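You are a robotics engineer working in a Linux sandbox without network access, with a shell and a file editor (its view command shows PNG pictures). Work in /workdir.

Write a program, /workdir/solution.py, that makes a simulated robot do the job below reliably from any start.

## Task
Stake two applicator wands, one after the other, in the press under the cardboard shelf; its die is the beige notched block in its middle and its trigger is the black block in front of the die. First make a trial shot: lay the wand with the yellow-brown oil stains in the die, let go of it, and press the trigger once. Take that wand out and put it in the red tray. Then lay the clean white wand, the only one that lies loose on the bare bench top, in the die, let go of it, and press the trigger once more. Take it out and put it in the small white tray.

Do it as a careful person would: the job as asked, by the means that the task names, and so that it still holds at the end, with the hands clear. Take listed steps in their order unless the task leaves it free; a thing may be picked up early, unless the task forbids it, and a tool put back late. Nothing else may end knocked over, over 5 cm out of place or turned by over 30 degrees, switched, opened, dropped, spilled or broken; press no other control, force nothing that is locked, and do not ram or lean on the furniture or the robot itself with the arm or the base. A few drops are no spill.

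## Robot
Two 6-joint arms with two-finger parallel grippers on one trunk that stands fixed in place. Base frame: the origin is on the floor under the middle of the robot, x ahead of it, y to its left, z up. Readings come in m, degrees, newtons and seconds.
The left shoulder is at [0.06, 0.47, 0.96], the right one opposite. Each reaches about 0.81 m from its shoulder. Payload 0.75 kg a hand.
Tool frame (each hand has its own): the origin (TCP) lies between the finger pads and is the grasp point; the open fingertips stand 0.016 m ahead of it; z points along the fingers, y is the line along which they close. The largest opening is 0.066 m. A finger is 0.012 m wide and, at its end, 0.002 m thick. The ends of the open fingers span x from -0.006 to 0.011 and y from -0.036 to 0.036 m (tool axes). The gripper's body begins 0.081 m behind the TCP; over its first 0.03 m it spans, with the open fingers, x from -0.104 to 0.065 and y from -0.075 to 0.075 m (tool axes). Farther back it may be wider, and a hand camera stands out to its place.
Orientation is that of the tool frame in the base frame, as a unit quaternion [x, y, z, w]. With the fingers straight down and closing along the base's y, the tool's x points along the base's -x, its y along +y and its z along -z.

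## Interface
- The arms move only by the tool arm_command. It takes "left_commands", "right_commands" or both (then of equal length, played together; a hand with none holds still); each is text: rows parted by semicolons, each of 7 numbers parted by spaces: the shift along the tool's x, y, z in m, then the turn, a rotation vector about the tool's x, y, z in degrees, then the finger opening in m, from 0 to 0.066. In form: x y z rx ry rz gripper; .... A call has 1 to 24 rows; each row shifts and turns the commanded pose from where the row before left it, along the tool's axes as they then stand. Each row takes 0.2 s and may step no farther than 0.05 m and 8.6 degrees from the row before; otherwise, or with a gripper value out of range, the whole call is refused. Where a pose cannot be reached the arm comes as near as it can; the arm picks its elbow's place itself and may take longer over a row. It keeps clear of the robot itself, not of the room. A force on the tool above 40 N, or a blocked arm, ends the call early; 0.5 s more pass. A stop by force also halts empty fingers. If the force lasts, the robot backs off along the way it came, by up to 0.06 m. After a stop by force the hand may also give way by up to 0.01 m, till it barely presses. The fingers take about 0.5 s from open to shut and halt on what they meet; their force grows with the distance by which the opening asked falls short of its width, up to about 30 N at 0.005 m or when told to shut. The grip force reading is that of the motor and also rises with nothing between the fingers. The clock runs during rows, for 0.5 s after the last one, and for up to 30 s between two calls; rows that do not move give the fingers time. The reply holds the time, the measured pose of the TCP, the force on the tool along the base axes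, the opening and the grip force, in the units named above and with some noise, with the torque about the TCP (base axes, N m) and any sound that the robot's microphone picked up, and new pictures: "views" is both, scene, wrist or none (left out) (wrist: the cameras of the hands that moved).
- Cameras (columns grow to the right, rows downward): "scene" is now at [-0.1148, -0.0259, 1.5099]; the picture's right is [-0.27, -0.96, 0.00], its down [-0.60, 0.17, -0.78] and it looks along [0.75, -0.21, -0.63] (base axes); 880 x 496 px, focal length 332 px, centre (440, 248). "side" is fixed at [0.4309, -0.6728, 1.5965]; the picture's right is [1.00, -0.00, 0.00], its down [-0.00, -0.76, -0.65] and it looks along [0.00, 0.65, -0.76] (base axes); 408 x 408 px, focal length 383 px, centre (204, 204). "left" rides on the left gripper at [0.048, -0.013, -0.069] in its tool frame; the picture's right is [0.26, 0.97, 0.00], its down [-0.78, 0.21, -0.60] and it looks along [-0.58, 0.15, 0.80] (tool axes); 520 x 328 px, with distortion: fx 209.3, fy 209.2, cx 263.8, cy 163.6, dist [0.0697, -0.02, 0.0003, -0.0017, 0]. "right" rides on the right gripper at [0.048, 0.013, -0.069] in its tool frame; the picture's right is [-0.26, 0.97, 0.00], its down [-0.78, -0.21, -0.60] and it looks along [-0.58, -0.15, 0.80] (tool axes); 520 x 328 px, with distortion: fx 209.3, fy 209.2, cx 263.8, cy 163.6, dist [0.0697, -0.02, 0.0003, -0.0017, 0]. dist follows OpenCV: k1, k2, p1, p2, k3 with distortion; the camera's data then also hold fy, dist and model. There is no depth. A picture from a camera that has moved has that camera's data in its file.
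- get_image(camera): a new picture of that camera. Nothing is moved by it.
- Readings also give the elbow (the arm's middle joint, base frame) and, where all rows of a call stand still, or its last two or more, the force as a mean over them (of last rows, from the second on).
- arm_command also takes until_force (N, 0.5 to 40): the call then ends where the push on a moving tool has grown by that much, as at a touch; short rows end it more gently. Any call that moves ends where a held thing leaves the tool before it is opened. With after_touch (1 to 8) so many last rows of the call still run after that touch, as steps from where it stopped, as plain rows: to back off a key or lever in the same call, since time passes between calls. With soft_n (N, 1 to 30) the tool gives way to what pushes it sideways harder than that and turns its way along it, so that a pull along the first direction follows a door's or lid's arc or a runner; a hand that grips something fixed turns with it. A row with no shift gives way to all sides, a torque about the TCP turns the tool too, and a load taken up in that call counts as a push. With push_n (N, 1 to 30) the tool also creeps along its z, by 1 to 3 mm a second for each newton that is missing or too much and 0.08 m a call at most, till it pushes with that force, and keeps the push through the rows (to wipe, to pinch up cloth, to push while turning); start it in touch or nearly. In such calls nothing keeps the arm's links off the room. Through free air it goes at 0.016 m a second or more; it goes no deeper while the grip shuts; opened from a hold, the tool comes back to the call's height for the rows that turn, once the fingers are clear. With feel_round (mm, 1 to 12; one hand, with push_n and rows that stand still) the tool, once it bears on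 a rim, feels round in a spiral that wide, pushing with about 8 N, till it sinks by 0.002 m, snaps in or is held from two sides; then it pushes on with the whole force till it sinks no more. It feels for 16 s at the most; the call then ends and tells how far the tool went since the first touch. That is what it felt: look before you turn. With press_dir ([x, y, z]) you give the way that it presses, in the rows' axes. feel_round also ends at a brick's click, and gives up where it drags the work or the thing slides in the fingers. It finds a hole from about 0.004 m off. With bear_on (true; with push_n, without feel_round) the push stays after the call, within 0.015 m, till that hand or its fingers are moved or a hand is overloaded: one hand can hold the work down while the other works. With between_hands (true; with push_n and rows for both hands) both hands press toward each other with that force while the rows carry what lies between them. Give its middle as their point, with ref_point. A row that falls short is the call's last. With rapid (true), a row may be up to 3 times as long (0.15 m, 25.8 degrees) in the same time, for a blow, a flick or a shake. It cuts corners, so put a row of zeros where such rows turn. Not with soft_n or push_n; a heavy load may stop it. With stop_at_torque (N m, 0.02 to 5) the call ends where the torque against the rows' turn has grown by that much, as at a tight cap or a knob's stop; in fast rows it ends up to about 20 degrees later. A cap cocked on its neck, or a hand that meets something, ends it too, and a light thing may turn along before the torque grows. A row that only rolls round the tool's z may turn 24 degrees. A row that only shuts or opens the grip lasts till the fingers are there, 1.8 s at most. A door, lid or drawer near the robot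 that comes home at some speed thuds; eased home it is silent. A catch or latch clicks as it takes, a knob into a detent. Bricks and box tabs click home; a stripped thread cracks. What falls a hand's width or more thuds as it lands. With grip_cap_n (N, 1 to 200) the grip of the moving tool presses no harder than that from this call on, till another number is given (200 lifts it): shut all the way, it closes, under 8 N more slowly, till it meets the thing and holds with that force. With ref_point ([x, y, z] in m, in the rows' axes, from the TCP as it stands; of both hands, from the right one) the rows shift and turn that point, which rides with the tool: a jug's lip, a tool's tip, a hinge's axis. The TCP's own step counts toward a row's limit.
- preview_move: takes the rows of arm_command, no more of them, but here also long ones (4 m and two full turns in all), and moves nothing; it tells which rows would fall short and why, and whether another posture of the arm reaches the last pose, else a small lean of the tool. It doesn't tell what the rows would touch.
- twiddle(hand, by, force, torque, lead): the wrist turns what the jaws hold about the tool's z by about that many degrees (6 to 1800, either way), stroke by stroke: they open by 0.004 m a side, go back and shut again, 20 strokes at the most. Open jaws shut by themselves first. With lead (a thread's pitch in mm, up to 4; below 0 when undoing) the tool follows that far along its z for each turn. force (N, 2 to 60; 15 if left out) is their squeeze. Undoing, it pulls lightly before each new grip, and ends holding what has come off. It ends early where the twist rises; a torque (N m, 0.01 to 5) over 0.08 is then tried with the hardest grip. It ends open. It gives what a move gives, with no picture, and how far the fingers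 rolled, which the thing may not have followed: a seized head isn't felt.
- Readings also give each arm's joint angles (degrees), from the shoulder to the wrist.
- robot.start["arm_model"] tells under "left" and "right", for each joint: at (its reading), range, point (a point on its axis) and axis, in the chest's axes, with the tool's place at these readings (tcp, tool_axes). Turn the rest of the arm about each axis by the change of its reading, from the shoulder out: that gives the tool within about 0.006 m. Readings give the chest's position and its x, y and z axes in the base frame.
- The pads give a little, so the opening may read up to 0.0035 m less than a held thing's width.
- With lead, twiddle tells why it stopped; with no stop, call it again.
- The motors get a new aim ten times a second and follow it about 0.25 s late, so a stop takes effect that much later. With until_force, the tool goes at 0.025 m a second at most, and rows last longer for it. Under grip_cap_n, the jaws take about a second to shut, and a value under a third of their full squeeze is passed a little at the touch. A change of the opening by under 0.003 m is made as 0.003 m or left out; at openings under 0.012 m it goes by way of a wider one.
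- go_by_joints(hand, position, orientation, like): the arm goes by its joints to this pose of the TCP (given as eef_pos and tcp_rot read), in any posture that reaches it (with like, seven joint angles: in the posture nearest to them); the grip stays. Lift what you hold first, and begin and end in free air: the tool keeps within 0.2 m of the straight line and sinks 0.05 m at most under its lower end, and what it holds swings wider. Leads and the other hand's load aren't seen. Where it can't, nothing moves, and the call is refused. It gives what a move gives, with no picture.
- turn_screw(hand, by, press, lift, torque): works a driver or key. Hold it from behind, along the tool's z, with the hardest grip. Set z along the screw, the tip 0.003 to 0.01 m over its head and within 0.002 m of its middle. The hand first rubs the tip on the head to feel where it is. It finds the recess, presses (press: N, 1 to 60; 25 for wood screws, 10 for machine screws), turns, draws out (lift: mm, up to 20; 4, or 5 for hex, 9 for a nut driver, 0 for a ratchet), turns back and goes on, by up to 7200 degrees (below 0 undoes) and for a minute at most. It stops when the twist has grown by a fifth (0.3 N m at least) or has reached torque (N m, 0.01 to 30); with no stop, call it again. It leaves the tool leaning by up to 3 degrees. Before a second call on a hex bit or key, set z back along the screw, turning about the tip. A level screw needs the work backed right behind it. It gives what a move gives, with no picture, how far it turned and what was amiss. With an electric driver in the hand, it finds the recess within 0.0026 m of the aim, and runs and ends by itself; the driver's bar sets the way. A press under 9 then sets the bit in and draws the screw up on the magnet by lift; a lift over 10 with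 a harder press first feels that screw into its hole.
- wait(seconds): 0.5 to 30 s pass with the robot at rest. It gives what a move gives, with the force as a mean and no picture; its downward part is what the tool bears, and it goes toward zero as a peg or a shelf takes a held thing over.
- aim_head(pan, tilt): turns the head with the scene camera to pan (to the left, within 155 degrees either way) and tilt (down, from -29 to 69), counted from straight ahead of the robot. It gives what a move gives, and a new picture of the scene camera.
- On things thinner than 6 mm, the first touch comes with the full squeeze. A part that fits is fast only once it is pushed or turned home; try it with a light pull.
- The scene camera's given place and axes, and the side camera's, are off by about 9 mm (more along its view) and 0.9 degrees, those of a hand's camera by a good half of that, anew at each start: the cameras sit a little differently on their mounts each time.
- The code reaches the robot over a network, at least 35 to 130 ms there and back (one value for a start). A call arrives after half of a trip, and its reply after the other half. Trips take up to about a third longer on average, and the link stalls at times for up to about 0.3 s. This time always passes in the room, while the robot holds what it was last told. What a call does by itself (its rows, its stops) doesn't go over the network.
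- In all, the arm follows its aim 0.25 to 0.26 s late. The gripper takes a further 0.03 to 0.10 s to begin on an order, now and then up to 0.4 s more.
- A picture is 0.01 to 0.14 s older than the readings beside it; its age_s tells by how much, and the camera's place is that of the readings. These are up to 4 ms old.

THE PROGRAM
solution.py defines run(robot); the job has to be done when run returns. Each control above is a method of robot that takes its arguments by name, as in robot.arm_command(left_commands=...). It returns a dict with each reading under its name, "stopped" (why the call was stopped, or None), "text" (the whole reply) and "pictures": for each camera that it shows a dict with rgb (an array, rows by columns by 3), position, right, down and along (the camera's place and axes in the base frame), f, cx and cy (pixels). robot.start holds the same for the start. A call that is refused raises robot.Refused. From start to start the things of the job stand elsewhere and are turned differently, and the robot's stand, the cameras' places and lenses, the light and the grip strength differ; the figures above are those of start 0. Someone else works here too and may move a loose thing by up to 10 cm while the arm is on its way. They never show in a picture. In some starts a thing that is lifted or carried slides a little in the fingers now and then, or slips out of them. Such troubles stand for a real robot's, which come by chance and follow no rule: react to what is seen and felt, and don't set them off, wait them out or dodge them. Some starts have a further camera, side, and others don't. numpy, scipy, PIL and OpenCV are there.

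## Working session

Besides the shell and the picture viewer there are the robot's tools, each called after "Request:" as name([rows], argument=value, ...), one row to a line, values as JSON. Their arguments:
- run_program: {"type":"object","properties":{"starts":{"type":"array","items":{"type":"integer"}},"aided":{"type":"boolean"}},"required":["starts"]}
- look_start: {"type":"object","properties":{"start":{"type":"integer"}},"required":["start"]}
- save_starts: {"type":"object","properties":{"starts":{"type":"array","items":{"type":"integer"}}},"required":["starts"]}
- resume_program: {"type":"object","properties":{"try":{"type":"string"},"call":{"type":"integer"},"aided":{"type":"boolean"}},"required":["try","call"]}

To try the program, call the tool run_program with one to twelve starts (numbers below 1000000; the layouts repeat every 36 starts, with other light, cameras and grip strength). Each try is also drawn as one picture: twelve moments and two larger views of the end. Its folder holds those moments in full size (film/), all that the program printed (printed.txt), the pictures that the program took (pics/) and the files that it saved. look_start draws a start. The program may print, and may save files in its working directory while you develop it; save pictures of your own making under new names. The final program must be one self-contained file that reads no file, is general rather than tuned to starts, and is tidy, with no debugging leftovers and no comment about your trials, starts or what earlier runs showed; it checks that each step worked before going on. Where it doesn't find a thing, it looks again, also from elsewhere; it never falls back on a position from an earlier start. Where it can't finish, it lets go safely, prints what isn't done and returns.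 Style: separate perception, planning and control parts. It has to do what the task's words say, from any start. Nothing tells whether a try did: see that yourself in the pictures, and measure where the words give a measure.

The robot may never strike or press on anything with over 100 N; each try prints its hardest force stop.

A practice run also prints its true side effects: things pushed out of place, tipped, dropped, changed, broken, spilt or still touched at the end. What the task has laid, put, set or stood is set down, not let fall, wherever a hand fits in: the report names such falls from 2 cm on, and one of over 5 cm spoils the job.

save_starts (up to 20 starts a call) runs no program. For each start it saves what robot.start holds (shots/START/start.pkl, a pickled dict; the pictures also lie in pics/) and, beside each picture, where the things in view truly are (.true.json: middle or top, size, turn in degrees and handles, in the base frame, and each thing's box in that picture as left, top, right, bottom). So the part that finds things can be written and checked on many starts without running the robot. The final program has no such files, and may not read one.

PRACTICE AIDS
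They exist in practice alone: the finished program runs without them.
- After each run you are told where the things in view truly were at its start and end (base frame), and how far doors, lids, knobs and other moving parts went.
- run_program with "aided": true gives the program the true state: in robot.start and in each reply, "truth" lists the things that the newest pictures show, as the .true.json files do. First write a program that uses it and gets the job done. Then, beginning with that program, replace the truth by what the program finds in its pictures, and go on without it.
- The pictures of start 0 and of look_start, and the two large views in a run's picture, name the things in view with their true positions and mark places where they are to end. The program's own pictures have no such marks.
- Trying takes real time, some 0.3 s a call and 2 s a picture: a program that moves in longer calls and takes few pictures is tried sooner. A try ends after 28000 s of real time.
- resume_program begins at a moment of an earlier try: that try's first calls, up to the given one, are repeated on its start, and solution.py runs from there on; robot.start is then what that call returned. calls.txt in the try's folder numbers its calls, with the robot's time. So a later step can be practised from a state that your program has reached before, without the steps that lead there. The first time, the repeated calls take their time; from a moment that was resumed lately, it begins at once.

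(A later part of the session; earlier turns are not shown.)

```bash
cd /workdir && ls && wc -l src/* && cat mk.sh && cat src/5_task.py
```

```text
ba0.py
ba1.py
ba2.py
body.py
ck.py
core0.py
crop.py
dev.py
devwrap.py
dv.py
exp1.py
exp2.py
exp3.py
fing.py
fr.py
jl.py
kin.py
lib0.py
lib1.py
mk.sh
mkres.py
mont.py
pics
pv.py
runs
shots
solution.py
src
start0
t1.py
t10.py
t11.py
t12.py
t13.py
t14.py
t15.py
t2.py
t3.py
t4.py
t5.py
t6.py
t7.py
t8.py
t9.py
tmp
tools_dump.py
tri.py
  134 src/1_geometry.py
  472 src/2_perception.py
  269 src/3_planning.py
   84 src/4_control.py
  410 src/5_task.py
 1369 total
#!/bin/bash
cd /workdir; cat src/[1-5]_*.py > solution.py; [ "$1" = final ] || cat devwrap.py >> solution.py; [ -n "$2" ] && cat $2 >> solution.py; python3 -c "import solution" && python3 -m pyflakes solution.py 2>/dev/null; wc -l solution.py


# ======================================================================================
# The job
# ======================================================================================
TRIES = 4

# Stands for looking: x, distance outward, z, yaw, pitch and roll (degrees), as for the left hand.
PRESS_STANDS = [(0.43, 0.04, 0.96, 0, 38, -10), (0.46, 0.07, 0.97, 0, 40, -10),  # in the base frame
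                (0.42, -0.02, 0.96, 0, 38, -20), (0.44, 0.12, 0.98, 0, 42, 0)]
TRAY_STANDS = [(0.04, 0.39, 0.20, 15, 38), (0.06, 0.46, 0.24, 25, 38), (0.0, 0.34, 0.24, 0, 42),
               (0.02, 0.42, 0.14, 10, 45)]
WAND_STANDS = [(-0.04, 0.31, 0.13, 5, 35), (-0.03, 0.38, 0.15, 15, 35), (-0.05, 0.25, 0.12, 0, 40),
               (0.03, 0.41, 0.17, 15, 38), (-0.06, 0.15, 0.13, 0, 35), (-0.06, 0.03, 0.13, 0, 35, -14)]


class Setback(Exception):
    """A step did not work; the job may try it again."""


class Hand:
    """One arm with its camera and its skills. Poses are in the station frame."""

    def __init__(self, robot, side):
        self.side = side
        self.arm = Arm(robot, side)
        self.estimator = Estimator(side, robot.start)
        self.observer = Observer(self.estimator)
        self.planner = Planner(self.estimator)
        self.outward = self.planner.outward
        self.holding = False
        self.at_work = False

    @property
    def tool(self):
        return self.estimator.tool(self.arm.joints)

    @property
    def hold(self):
        return self.estimator.pose(HELD) if self.holding else None

    def pose(self, x, outward, z, yaw=0, pitch=35, roll=0):
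        """A tool pose given for the left hand, and mirrored for the right one."""
        return frame(attitude(self.outward * yaw * DEG, pitch * DEG, self.outward * roll * DEG),
                     (x, self.outward * outward, z))

    def need(self, plan, purpose):
        if plan is None:
            raise Setback(f"the {self.side} hand has no way to {purpose}")
        return plan

    # ---- moving ----
    def check_hold(self):
        if self.holding and self.arm.gap < 3 * MM:
            self.holding = False
            raise Setback("the wand slipped out of the fingers")

    def move(self, plan_path):
        """Follow a path. Friction alone can stop the arm, so it is planned and tried anew."""
        for _ in range(TRIES):
            ran_through = self.arm.follow([self.estimator.joints(pose) for pose in plan_path()])
            self.check_hold()
            if ran_through:
                return
        raise Setback(f"the {self.side} arm was stopped: {self.arm.reply['stopped'] or 'out of reach'}")

    def travel(self, goal):
        self.move(lambda: self.need(self.planner.route(self.tool, goal, self.arm.gap, self.hold), "pass"))

    def slide(self, goal):
        self.move(lambda: self.planner.segment(self.tool, goal, 10 * MM))

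    def swing(self, goal):
        """Move high above the bench; the goal is in the base frame."""
        self.move(lambda: self.planner.segment(self.tool, inv(self.estimator.pose(STATION)) @ goal))

    def sink(self, goal, way=UP, tolerance=1.5 * MM):
        """Come down on a pose from this way, in ever shorter steps and never back up."""
        for _ in range(4):
            height = self.tool[2, 3] - goal[2, 3]
            due = backed(goal, height, way)
            if height < MM and norm(due[:2, 3] - self.tool[:2, 3]) < tolerance:
                break
            aim = backed(goal, min(height, max(height - 3 * MM, 0) / 4), way)
            self.arm.creep(self.estimator.joints(due), self.estimator.joints(aim))
            self.check_hold()
        miss = self.tool[:3, 3] - goal[:3, 3]
        if miss[2] > 4 * MM or norm(miss[:2]) > 3 * tolerance + 2 * MM:
            raise Setback(f"the {self.side} hand did not get to its place")

    def rise(self):
        self.slide(backed(self.tool, HOVER, UP if self.holding else way_out(self.tool)))

    def set_fingers(self, opening):
        for _ in range(TRIES):
            if self.arm.set_fingers(opening):
                break
        self.check_hold()

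    def park(self):
        self.swing(frame(attitude(self.outward * np.pi), (0.30, self.outward * 0.40, 1.08)))

    def withdraw(self):
        if self.at_work:
            self.travel(self.pose(-0.15, 0.3, 0.25, 10, 20))

    # ---- looking ----
    def look(self):
        view = self.arm.picture()
        self.check_hold()
        self.observer.take_in(view, self.holding)
        return view

    def survey(self, stands):
        """Pictures from those of the stands that are free."""
        for stand in stands:
            goal = self.pose(*stand)
            if self.planner.reaches(goal) and self.planner.hand_room(goal, self.arm.gap) > 10 * MM:
                self.travel(goal)
                yield self.look()

    def find_press(self, expected):
        self.swing(self.pose(0.38, 0.22, 1.0, 0, 25))
        for stand in PRESS_STANDS:
            self.swing(self.pose(*stand))
            view, unknowing = self.look(), self.estimator.snapshot()
            if self.observer.find_press(view, expected):
                seen = [self.view_die(*stand) for stand in ((-0.04, 0.0, 0.125), (-0.03, 0.05, 0.105))]
                if any(seen):
                    self.at_work = True
                    return
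            self.estimator.keep(unknowing)
        raise Setback(f"the {self.side} hand's camera did not find the press")

    def view_die(self, *stand):
        self.travel(self.planner.easiest(self.pose(*stand, 0, 35, -roll) for roll in range(6, 40, 4)))
        return self.observer.follow_press(self.look(), 12 * MM)

    def check_press(self, span, wand=None):
        view = self.look()
        if not self.observer.follow_press(view, span, wand):
            raise Setback("the press is not to be seen where it was")
        return view

    def find_tray(self, tray):
        for view in self.survey(TRAY_STANDS):
            place = self.observer.find_tray(view, tray, shift(0.13, self.outward * 0.4), 0.19)
            if place is not None:
                self.planner.obstacles["tray"] = (place, tray_boxes(tray))
                return place
        raise Setback(f"the {tray.name} was not found")

    def find_wand(self, stained):
        for view in self.survey(WAND_STANDS):
            x, y = self.tool[:2, 3]
            wand = self.observer.find_wand(view, (x + 0.07, y, CAP_RADIUS), (0.11, 0.13), stained)
            if wand is not None:
                return resting(wand, 0, self.planner.floor(wand))
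        raise Setback("the wand was not found")

    def see_wand(self, view, span, turn=0.0):
        if not self.observer.follow_wand(view, span, turn):
            raise Setback("the wand is not where it was")
        return self.estimator.pose(LYING)

    def see_in_die(self):
        """The pose of the wand in the die, seen from where the hand is, or None."""
        view = self.check_press(8 * MM, LAID)
        self.estimator.set(LYING, LAID, (4, 3, 0.3, 0.1, 0.3, 4))
        if self.observer.follow_wand(view, 12 * MM, 6 * DEG) and in_die(self.estimator.pose(LYING)):
            return level(self.estimator.pose(LYING))
        return None

    def measure_wand(self, wand, hover):
        """A loose wand's pose from two pictures, which tell whether it leans on its tip."""
        floor = self.planner.floor(wand)
        self.estimator.set(LYING, resting(wand, WAND_LEAN / 2, floor), (10, 10, 1, 0.1, 4, 10))
        self.travel(self.planner.side_stand(hover))
        self.see_wand(self.look(), 25 * MM, 18 * DEG)
        self.travel(hover)
        wand = self.see_wand(self.look(), 10 * MM, 3 * DEG)
        wand = resting(wand, WAND_LEAN * (dip_of(wand) > WAND_LEAN / 2), floor)
        self.estimator.set(LYING, wand, (2, 2, 0.3, 0.1, 0.2, 1.5))
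        return wand

    # ---- handling ----
    def grasp(self, wand, hold, see):
        """From above a wand, come down round its cap, looking on the way, and lift it."""
        def stance():
            return self.need(self.planner.stance(wand, hold, -6 * MM), "get at the wand")

        tool = stance()
        self.arm.opening = GRIP_GAP
        self.slide(backed(tool, 23 * MM, way_out(tool)))
        for height, tolerance in ((10 * MM, 2 * MM), (0, 1.5 * MM)):
            seen = see()
            tool, wand = seen @ inv(wand) @ tool, seen
            self.sink(backed(tool, height, way_out(tool)), way_out(tool), tolerance)
        wand = see()
        x, _, z = (inv(hold) @ inv(self.tool) @ wand)[:3, 3]
        self.set_fingers(0.0)
        if not 1.75 * CAP_RADIUS < self.arm.gap < 2.3 * CAP_RADIUS:
            raise Setback("the fingers missed the cap")
        self.estimator.set(HELD, hold @ shift(x, 0, z), np.ones(6))
        self.holding = True
        self.rise()
        self.look()

    def take_loose(self, wand, hold):
        tool = self.need(self.planner.stance(wand, hold, -3 * MM), "get at the wand")
        wand = self.measure_wand(wand, backed(tool, HOVER, way_out(tool)))
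        self.grasp(wand, hold, lambda: self.see_wand(self.look(), 5 * MM))

    def over_die(self):
        """Go to look at the die. Gives the pose of the wand in it, or None."""
        tool = self.need(self.planner.stance(LAID, self.planner.taking_hold(LAID), -6 * MM), "reach the die")
        self.travel(backed(tool, HOVER, way_out(tool)))
        return self.see_in_die()

    def take_from_die(self, wand):
        self.grasp(wand, self.planner.taking_hold(wand), lambda: self.see_wand(self.check_press(4 * MM, wand), 4 * MM))

    def take_for_die(self, wand):
        """Take a loose wand, setting it down and taking it anew if it lies the wrong way round."""
        for _ in range(TRIES):
            holds = self.planner.holds_for(wand, self.planner.die_pitches())
            if holds:
                return self.take_loose(wand, holds[0])
            hold, spot = self.need(self.planner.set_down(wand, self.planner.all_holds(wand)), "turn the wand")
            self.take_loose(wand, hold)
            wand = self.put_down(spot)
        raise Setback("the wand would not lie the right way round")

    def release(self):
        self.holding = False
        self.set_fingers(GRIP_GAP)
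        if self.arm.gap < GRIP_GAP - 4 * MM:
            self.set_fingers(GRIP_GAP)
        self.rise()
        self.set_fingers(WIDE_OPEN)

    def lower(self, tool):
        """From above, set the held wand down with the tool at this pose. Gives where it should lie."""
        self.slide(backed(tool, 15 * MM))
        self.sink(tool, tolerance=3 * MM)
        wand = self.tool @ self.hold
        self.release()
        return resting(wand, 0, self.planner.floor(wand))

    def put_down(self, spot):
        tool = self.need(self.planner.stance(spot, self.hold, -2 * MM), "set the wand down")
        self.travel(backed(tool, HOVER))
        return self.lower(tool)

    def lay_in_die(self):
        """Lower the wand into the notch a little short, slide it up to the back stop and let go."""
        def stance(short):
            return shift(-short) @ self.need(self.planner.laying_stance(self.hold), "reach the die")

        self.travel(backed(stance(4 * MM), HOVER))
        self.check_press(10 * MM)
        self.slide(backed(stance(4 * MM), 24 * MM))
        for height, tolerance in ((10 * MM, 1.5 * MM), (0, 1.2 * MM)):
            self.check_press(4 * MM)
            self.sink(backed(stance(4 * MM), height), tolerance=tolerance)
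        for _ in range(TRIES):
            self.check_press(3 * MM)
            short = LAID[0, 3] - (self.tool @ self.hold)[0, 3]
            if short < 0.8 * MM:
                break
            ahead = shift(min(short, 5 * MM)) @ self.tool
            self.arm.creep(self.estimator.joints(ahead), self.estimator.joints(ahead))
        self.release()

    def press_trigger(self):
        """Push the trigger down with shut fingers, a step at a time, until it clicks."""
        touch = self.planner.trigger_stance()
        self.travel(backed(touch, HOVER))
        self.check_press(10 * MM, LAID)
        self.arm.opening = 0.0
        self.slide(backed(touch, 22 * MM))
        self.check_press(4 * MM, LAID)
        self.sink(backed(touch, 5 * MM), tolerance=2 * MM)
        for _ in range(14):
            self.arm.play([shift(z=-1.5 * MM) @ self.arm.command] * 2)
            if self.arm.clicked:
                return True
        return False

    def lay_in_tray(self, tray):
        for _ in range(TRIES):
            place = self.find_tray(tray)
            tool = self.need(self.planner.tray_stance(tray, place, self.hold), f"get into the {tray.name}")
            self.travel(backed(tool, HOVER))
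            seen = self.observer.find_tray(self.look(), tray, place, 8 * MM, 4 * DEG)
            if seen is not None:
                self.planner.obstacles["tray"] = (seen, tray_boxes(tray))
                return self.lower(shift(*seen[:3, 3] - place[:3, 3]) @ tool)
        raise Setback(f"the {tray.name} did not stay in its place")

    def lies_in_tray(self, tray, wand):
        place = self.planner.obstacles["tray"][0]
        for view in itertools.chain([self.look()], self.survey(TRAY_STANDS)):
            self.estimator.set(LYING, wand, (10, 10, 2, 0.1, 4, 10))
            if self.observer.follow_wand(view, 25 * MM, 21 * DEG):
                return spare_in(tray, place, self.estimator.pose(LYING)) > 0
        return False

    def get_clear(self):
        """End up above the work with empty, open fingers; a held wand is set down on the bench."""
        if self.arm.opening < GRIP_GAP and self.arm.gap > 3 * MM and not self.holding:
            self.set_fingers(GRIP_GAP)
        if self.planner.hand_room(self.tool, WIDE_OPEN) < 15 * MM:
            self.rise()
        if self.holding:
            self.put_down(self.need(self.planner.set_down(self.tool, [self.hold]), "set the wand down")[1])
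        self.set_fingers(WIDE_OPEN)


class Staking:
    """One wand's way from the bench through the press to its tray."""

    def __init__(self, name, stained, tray, hand, presser):
        self.name, self.stained, self.tray, self.hand, self.presser = name, stained, tray, hand, presser
        self.may_be_in_die = self.shot = self.done = False

    def undone(self):
        steps = [(self.shot, f"stake the {self.name}"), (self.done, f"put the {self.name} in the {self.tray.name}")]
        return [step for done, step in steps if not done]

    def load(self):
        """Get the wand to lie in the die, right up to the back stop, where the pins meet its stem."""
        hand = self.hand
        wand = hand.over_die() if self.may_be_in_die else None
        for _ in range(TRIES):
            if wand is None:
                hand.take_for_die(hand.find_wand(self.stained))
            elif in_die(wand, 2.3 * MM):
                return
            else:
                hand.take_from_die(wand)
            self.may_be_in_die = True
            hand.lay_in_die()
            wand = hand.see_in_die()
        if wand is None or not in_die(wand, 2.3 * MM):
            raise Setback("the wand would not lie right in the die")

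    def shoot(self):
        if self.presser is not self.hand:
            self.hand.withdraw()
        try:
            self.shot = self.presser.press_trigger()
        finally:
            self.presser.get_clear()
            if self.presser is not self.hand:
                self.presser.withdraw()
        if not self.shot:
            raise Setback("the trigger did not click")

    def unload(self):
        hand = self.hand
        wand = hand.over_die()
        if wand is None:
            wand = hand.find_wand(self.stained)
            if spare_in(self.tray, hand.planner.obstacles["tray"][0], wand) > 0:
                return
            holds = hand.planner.holds_for(wand, hand.planner.die_pitches()) or hand.planner.all_holds(wand)
            hand.take_loose(wand, hand.need(next(iter(holds), None), "get at the wand"))
        else:
            hand.take_from_die(wand)
        if not hand.lies_in_tray(self.tray, hand.lay_in_tray(self.tray)):
            raise Setback(f"the wand is not to be seen in the {self.tray.name}")

    def carry_out(self):
        hand = self.hand
        hand.find_press(shift(0.51, 0.0, 0.75))
        for _ in range(2 * TRIES):
            try:
                if not self.shot:
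                    hand.find_tray(self.tray)
                    self.load()
                    self.shoot()
                self.unload()
                self.done = True
                break
            except Setback as setback:
                print(f"{self.name}: {setback}")
                hand.get_clear()
        hand.withdraw()


def run(robot):
    right, left = Hand(robot, "right"), Hand(robot, "left")
    stakings = [Staking("oil-stained wand", True, RED_TRAY, right, right),
                Staking("clean wand", False, WHITE_TRAY, left, right)]
    try:
        left.park()
        right.park()
        for staking in stakings:
            staking.carry_out()
            if not staking.done:
                break
    except (Setback, robot.Refused) as trouble:
        print(f"giving up: {trouble}")
        for hand in (right, left):
            with contextlib.suppress(Setback, robot.Refused):
                hand.get_clear()
                hand.withdraw()
    undone = [step for staking in stakings for step in staking.undone()]
    print("not done: " + "; ".join(undone) if undone else "both wands are staked and in their trays")
```

```bash
cd /workdir && cat src/0* src/1_geometry.py src/4_control.py 2>/dev/null; cat devwrap.py src/devwrap.py 2>/dev/null
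```

```text
"""Stake two applicator wands in the press and sort them into their trays.

The parts, in order: geometry, perception, planning, control, the job.

Lengths are in metres and angles in radians unless said otherwise; poses are 4 x 4 matrices.
The station frame is fixed to the press: its origin lies on the bench top under the middle of
a laid wand's body, x runs along the die's notch towards the shelf, y to the left and z up.
A wand's frame sits in the middle of its cap, with x towards the tip.
"""
import contextlib
import functools
import itertools
from collections import namedtuple

import cv2
import numpy as np
from numpy.linalg import inv, norm
from scipy.spatial.transform import Rotation

# ======================================================================================
# Geometry
# ======================================================================================
MM = 0.001
DEG = np.pi / 180
SHOULDER = {"left": np.array([0.06, 0.47, 0.96]), "right": np.array([0.06, -0.47, 0.96])}
UPPER_ARM, FOREARM, HAND = 0.3059, 0.3, 0.1997
WIDE_OPEN = 0.066


def frame(rotation=np.eye(3), position=(0, 0, 0)):
    pose = np.eye(4)
    pose[:3, :3], pose[:3, 3] = rotation, position
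    return pose


def shift(x=0.0, y=0.0, z=0.0):
    return frame(position=(x, y, z))


def rot_x(angle):
    c, s = np.cos(angle), np.sin(angle)
    return np.array([[1, 0, 0], [0, c, -s], [0, s, c]])


def rot_y(angle):
    c, s = np.cos(angle), np.sin(angle)
    return np.array([[c, 0, s], [0, 1, 0], [-s, 0, c]])


def rot_z(angle):
    c, s = np.cos(angle), np.sin(angle)
    return np.array([[c, -s, 0], [s, c, 0], [0, 0, 1]])


def nudge(step):
    """The pose of a shift (three numbers) and a rotation vector (three more)."""
    return frame(cv2.Rodrigues(np.array(step[3:], float))[0], step[:3])


def step_of(pose):
    return np.r_[pose[:3, 3], Rotation.from_matrix(pose[:3, :3]).as_rotvec()]


def transform(pose, points):
    return np.asarray(points) @ pose[:3, :3].T + pose[:3, 3]


def heading(pose):
    return np.arctan2(pose[1, 0], pose[0, 0])


def dip_of(pose):
    return -np.arcsin(pose[2, 0])


def level(pose):
    return frame(rot_z(heading(pose)), pose[:3, 3])


def attitude(yaw, pitch=0.0, roll=0.0):
    """Fingers down with the camera towards yaw, then pointing forward by pitch, left by roll."""
    return rot_z(yaw) @ rot_x(roll) @ rot_y(-pitch) @ np.diag([1.0, -1.0, -1.0])


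def forward(side, joints):
    """The tool's pose in the base frame for azimuth, shoulder, elbow, roll, bend and spin."""
    upper = rot_z(joints[0]) @ rot_y(joints[1])
    fore = upper @ rot_y(joints[2])
    tool = fore @ rot_z(joints[3]) @ rot_y(joints[4]) @ rot_z(joints[5])
    return frame(tool, SHOULDER[side] + UPPER_ARM * upper[:, 2] + FOREARM * fore[:, 2]
                 + HAND * tool[:, 2])


def inverse(side, pose):
    """The joint angles for a pose in the base frame; the elbow is straight if it is too far."""
    wrist = pose[:3, 3] - HAND * pose[:3, 2] - SHOULDER[side]
    reach = norm(wrist)
    cosine = (reach ** 2 - UPPER_ARM ** 2 - FOREARM ** 2) / (2 * UPPER_ARM * FOREARM)
    elbow = np.arccos(np.clip(cosine, -1, 1))
    azimuth = np.arctan2(wrist[1], wrist[0])
    shoulder = np.arccos(wrist[2] / reach) - np.arctan2(
        FOREARM * np.sin(elbow), UPPER_ARM + FOREARM * np.cos(elbow))
    hand = (rot_z(azimuth) @ rot_y(shoulder + elbow)).T @ pose[:3, :3]
    return np.array([azimuth, shoulder, elbow, np.arctan2(hand[1, 2], hand[0, 2]),
                     np.arccos(np.clip(hand[2, 2], -1, 1)), np.arctan2(hand[2, 1], -hand[2, 0])])


def read_pose(reply, side):
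    return frame(Rotation.from_quat(reply[side + "_tcp_rot"]).as_matrix(), reply[side + "_eef_pos"])


# The shapes of the things. Boxes are given as x from, x to, y from, y to, z from, z to.
DIE = MM * np.array([
    [16.8, 34.9, 4.0, 24.5, 10.4, 51.0],
    [16.8, 34.9, -12.7, -4.0, 10.4, 51.0],
    [16.8, 34.9, -29.0, -17.2, 10.4, 51.0],
    [16.8, 34.9, -54.5, -34.6, 10.4, 51.0],
    [16.8, 34.9, -54.5, 24.5, 10.4, 44.1]])
TRIGGER = MM * np.array([-23.1, 1.5, -35.9, 12.0, 10.4, 37.0])
BACK_STOP = MM * np.array([51.3, 57.1, -37.6, 5.7, 11.2, 66.0])
BRACKETS = MM * np.array([[4.5, 51.5, 62.4, 85.7, 12.1, 78.3], [4.5, 51.5, -115.9, -91.8, 12.1, 78.3]])
BASE_PLATE = MM * np.array([-37, 130, -172, 143, 0, 10.7])

CAP_RADIUS, CAP_HALF = 9 * MM, 10.5 * MM
STEM_PROFILE = MM * np.array([[10.5, 2.5], [43.5, 2.35], [51.5, 2.25], [59.5, 1.85], [64.8, 1.1]])  # x, radius
WAND_TIP = 65.5 * MM
WAND_LEAN = 6.3 * DEG  # a loose wand lies either level or leaning this much on its tip
TRAY_FLOOR = 3 * MM

FINGER_END = 15.7 * MM                  # tool z of the fingers' ends
FINGER_SPAN = (-1.2 * MM, 8.5 * MM)     # tool x of the ends' lower and upper corner
FINGER_FLARE = (-0.36, 0.2)             # how those two edges run out in x, per length
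FINGER_GAPE, FINGER_SWELL = 0.1, 0.44   # how the inner and the outer face run out in y
FINGER_THICKNESS = 2 * MM


# ======================================================================================
# Control
# ======================================================================================
SLACK = DEG * np.array([[-0.1, -1.4, -0.35, -0.15, -0.15, -0.15],  # how far a joint's command must lead
                        [0.1, 0.4, 0.15, 0.15, 0.15, 0.15]])       # for it to move back or forth
ELBOW = 2
GRIP_FORCE = 12


class Arm:
    """Moves one arm through joint readings, leading each joint by what its friction takes."""

    def __init__(self, robot, side):
        self.robot, self.side = robot, side
        self.reply = robot.start
        self.command = read_pose(self.reply, side)
        self.opening = WIDE_OPEN

    @property
    def joints(self):
        return inverse(self.side, read_pose(self.reply, self.side))

    @property
    def gap(self):
        return self.reply[self.side + "_opening"]

    @property
    def clicked(self):
        return any(line.startswith("heard") and "click" in line for line in self.reply["text"].splitlines())

    def play(self, aims, **options):
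        """Command these poses in turn. Tells whether the arm ran through without a stop."""
        rows = []
        for aim in aims:
            whole = step_of(inv(self.command) @ aim)
            for left in range(1 + int(max(norm(whole[:3]) / 0.045, norm(whole[3:]) / (8.2 * DEG))), 0, -1):
                step = step_of(inv(self.command) @ aim) / left
                self.command = self.command @ nudge(step)
                rows.append(" ".join(f"{value:.6f}" for value in (*step[:3], *step[3:] / DEG, self.opening)))
        for first in range(0, len(rows), 24):
            self.reply = self.robot.arm_command(**{self.side + "_commands": "; ".join(rows[first:first + 24])},
                                                **options)
            if self.reply["stopped"] or "out of reach" in self.reply["text"]:
                self.command = read_pose(self.reply, self.side)
                return False
        return True

    def follow(self, path):
        """Go through these joint readings."""
        here = self.joints
        lead = inverse(self.side, self.command) - here
        aims = []
        for joints in path:
            forth, back = joints > here + 0.1 * DEG, joints < here - 0.1 * DEG
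            lead = np.select([forth, back], SLACK[::-1], lead)
            aims.append(forward(self.side, joints + lead))
            here = np.where(forth | back, joints, here)
        return self.play(aims + aims[-1:])

    def creep(self, due, goal):
        """A short step between two joint readings that also makes up for the arm's miss of the first.

        No joint is given a new lead, so none overshoots. The elbow, which would need long moves
        for small misses, leaves its share of the miss to the other joints.
        """
        miss = due - self.joints
        there = inv(forward(self.side, due))
        effects = np.array([step_of(there @ forward(self.side, due + step)) / 1e-5
                            for step in np.eye(6) * 1e-5]).T * np.repeat([1.0, 0.03], 3)[:, None]
        shares = np.linalg.lstsq(np.delete(effects, ELBOW, 1), effects[:, ELBOW], rcond=None)[0]
        step = goal - due + miss + np.insert(shares, ELBOW, -1) * miss[ELBOW]
        start = inverse(self.side, self.command)
        aims = [forward(self.side, start + step * share) for share in (0.5, 1, 1)]
        return self.play(aims)

    def set_fingers(self, opening):
        self.opening = opening
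        return self.play([self.command] * 4, grip_cap_n=GRIP_FORCE)

    def picture(self):
        self.play([self.command], views="wrist")
        return View(self.reply, self.side)


# ---------------- development wrapper (not part of the final program) ----------------
import pickle as _pk, traceback as _tb, time as _time
np.set_printoptions(precision=1, suppress=True, linewidth=200)
_LOG = []; _S = dict(n=0, truth={}, org=None, q=0, hands={})
def _ypr(T):
    a = Rotation.from_matrix(T[:3, :3] @ np.diag([1., -1, -1])).as_euler('ZXY', degrees=True)
    return '(%s y%.0f p%.0f r%.0f)' % (T[:3, 3] * 1000, a[0], -a[2], a[1])
def _wp(T): return '(%s h%.1f d%.1f)' % (T[:3, 3] * 1000, heading(T) / DEG, -np.arcsin(T[2, 0]) / DEG)
def _truth(r):
    for t in r.get('truth', []) or []: _S['truth'][t['name']] = dict(t, n=_S['n'])
    if _S['org'] is None and 'middle press die' in _S['truth']: _S['org'] = np.array(_S['truth']['middle press die']['top']) - [0, 0, .037]
def _tw(side):
    t = _S['truth'].get(_S.get('wand') or ('oil-stained wand' if side == 'right' else 'applicator wand'))
    if t is None or _S['org'] is None or t['n'] != _S['n']: return None
    return np.array(t['centre']) - _S['org'], t.get('yaw', 0) - 90, t.get('tilt')
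class _Proxy:
    def __init__(s, robot): s._r = robot; s.start = robot.start; s.Refused = robot.Refused; _truth(robot.start)
    def __getattr__(s, name):
        f = getattr(s._r, name)
        def g(**k):
            r = f(**k); _S['n'] += 1; _truth(r); _LOG.append(dict(n=_S['n'], name=name, args=k, r=r))
            extra = [l for l in r['text'].split('\n') if not l.startswith(('time', 'left', 'right', 'chest', 'head', 'stops so far'))] if name != 'get_image' else []
            if r.get('stopped') or extra: print('   #%d !! %s %s' % (_S['n'], r.get('stopped'), ' | '.join(extra)[:300]))
            return r
        return g
def _wrap(cls, name, after=None, before=None):
    f = getattr(cls, name)
    def g(self, *a, **k):
        if before: before(self, *a, **k)
        out = f(self, *a, **k)
        if after: after(self, out, *a, **k)
        return out
    setattr(cls, name, g)
_wrap(Hand, '__init__', after=lambda s, o, robot, side: _S['hands'].__setitem__(side, s))
for _n in ('find_press', 'find_tray', 'find_wand', 'take_loose', 'take_from_die', 'put_down', 'release', 'lay_in_die', 'press_trigger', 'lay_in_tray', 'lies_in_tray', 'over_die', 'get_clear'):
    if hasattr(Hand, _n): _wrap(Hand, _n, before=lambda s, *a, _n=_n, **k: print('== %s %s #%d' % (s.side, _n, _S['n'])))
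_wrap(Estimator, 'fit', after=lambda s, f, *a, **k: _S.__setitem__('q', max(_S['q'], f.quality)))
def _after_track(o, ok, view, shape, block, *a, **k):
    e = o.estimator; s = _S['hands'][e.side]
    _LOG.append(dict(n=_S['n'], name='track', side=s.side, block=block, shape=getattr(shape, 'name', type(shape).__name__), fit=tuple(e.snapshot()), ok=ok, q=_S['q'], holding=s.holding, obstacles=dict(s.planner.obstacles)))
    if block == MOUNT and _S['q'] > .7: return
    m = '   #%d %s q%.2f%s' % (_S['n'], {MOUNT.start: 'fing', STATION.start: 'press', LYING.start: 'lying' if shape is WAND else 'tray', HELD.start: 'held'}[block.start], _S['q'], '' if ok else ' FAIL')
    if shape is WAND:
        W = e.pose(LYING) if block == LYING else s.tool @ e.pose(HELD)
        m += ' ' + _wp(W)
        t = _tw(s.side)
        if t: m += ' true %s err %s tilt %s' % ((t[0] * 1000).round().astype(int), (transform(W, [.0165, 0, 0]) - t[0]) * 1000, t[2])
        m += ' intool %s' % (transform(inv(s.tool) @ W, [0, 0, 0]) * 1000)
    elif block == LYING: m += ' ' + _wp(e.pose(LYING))
    elif block == STATION: m += ' tool ' + _ypr(s.tool)
    print(m)
_wrap(Observer, 'track', after=_after_track, before=lambda *a, **k: _S.__setitem__('q', 0))
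_wrap(Observer, 'find_press', after=lambda o, ok, *a: print('   #%d wide press q%.2f' % (_S['n'], _S['q'])), before=lambda *a, **k: _S.__setitem__('q', 0))
_wrap(Observer, 'stained', after=lambda o, ok, *a: print('   stained %s %s' % (ok, np.round(getattr(o, 'yellow', 0), 2).tolist())))
for _n in ('sink', 'slide', 'travel'):
    _wrap(Hand, _n, before=lambda s, *a, **k: _S.__setitem__('n0', _S['n']), after=lambda s, o, goal, *a, _n=_n, **k: print('   #%d %s(%d) %s err %s rot %.1f e%.0f' % (_S['n'], _n, _S['n'] - _S['n0'], _ypr(goal), (s.tool[:3, 3] - goal[:3, 3]) * 1000, norm(step_of(inv(goal) @ s.tool)[3:]) / DEG, s.arm.joints[2] / DEG)))
_wrap(Hand, 'set_fingers', after=lambda s, o, w: w == 0 and print('   #%d fingers -> %.1f force %s' % (_S['n'], s.arm.gap * 1000, s.arm.reply[s.side + '_grip_force'])))
_run = run
def run(robot):
    _LOG.append(dict(n=0, name='start', r=robot.start)); t0 = _time.process_time()
    try: _run(_Proxy(robot))
    except Exception: print(_tb.format_exc()[-900:])
    _pk.dump(_LOG, open('log.pkl', 'wb')); print('calls', _S['n'], 'cpu %.0f' % (_time.process_time() - t0))
```

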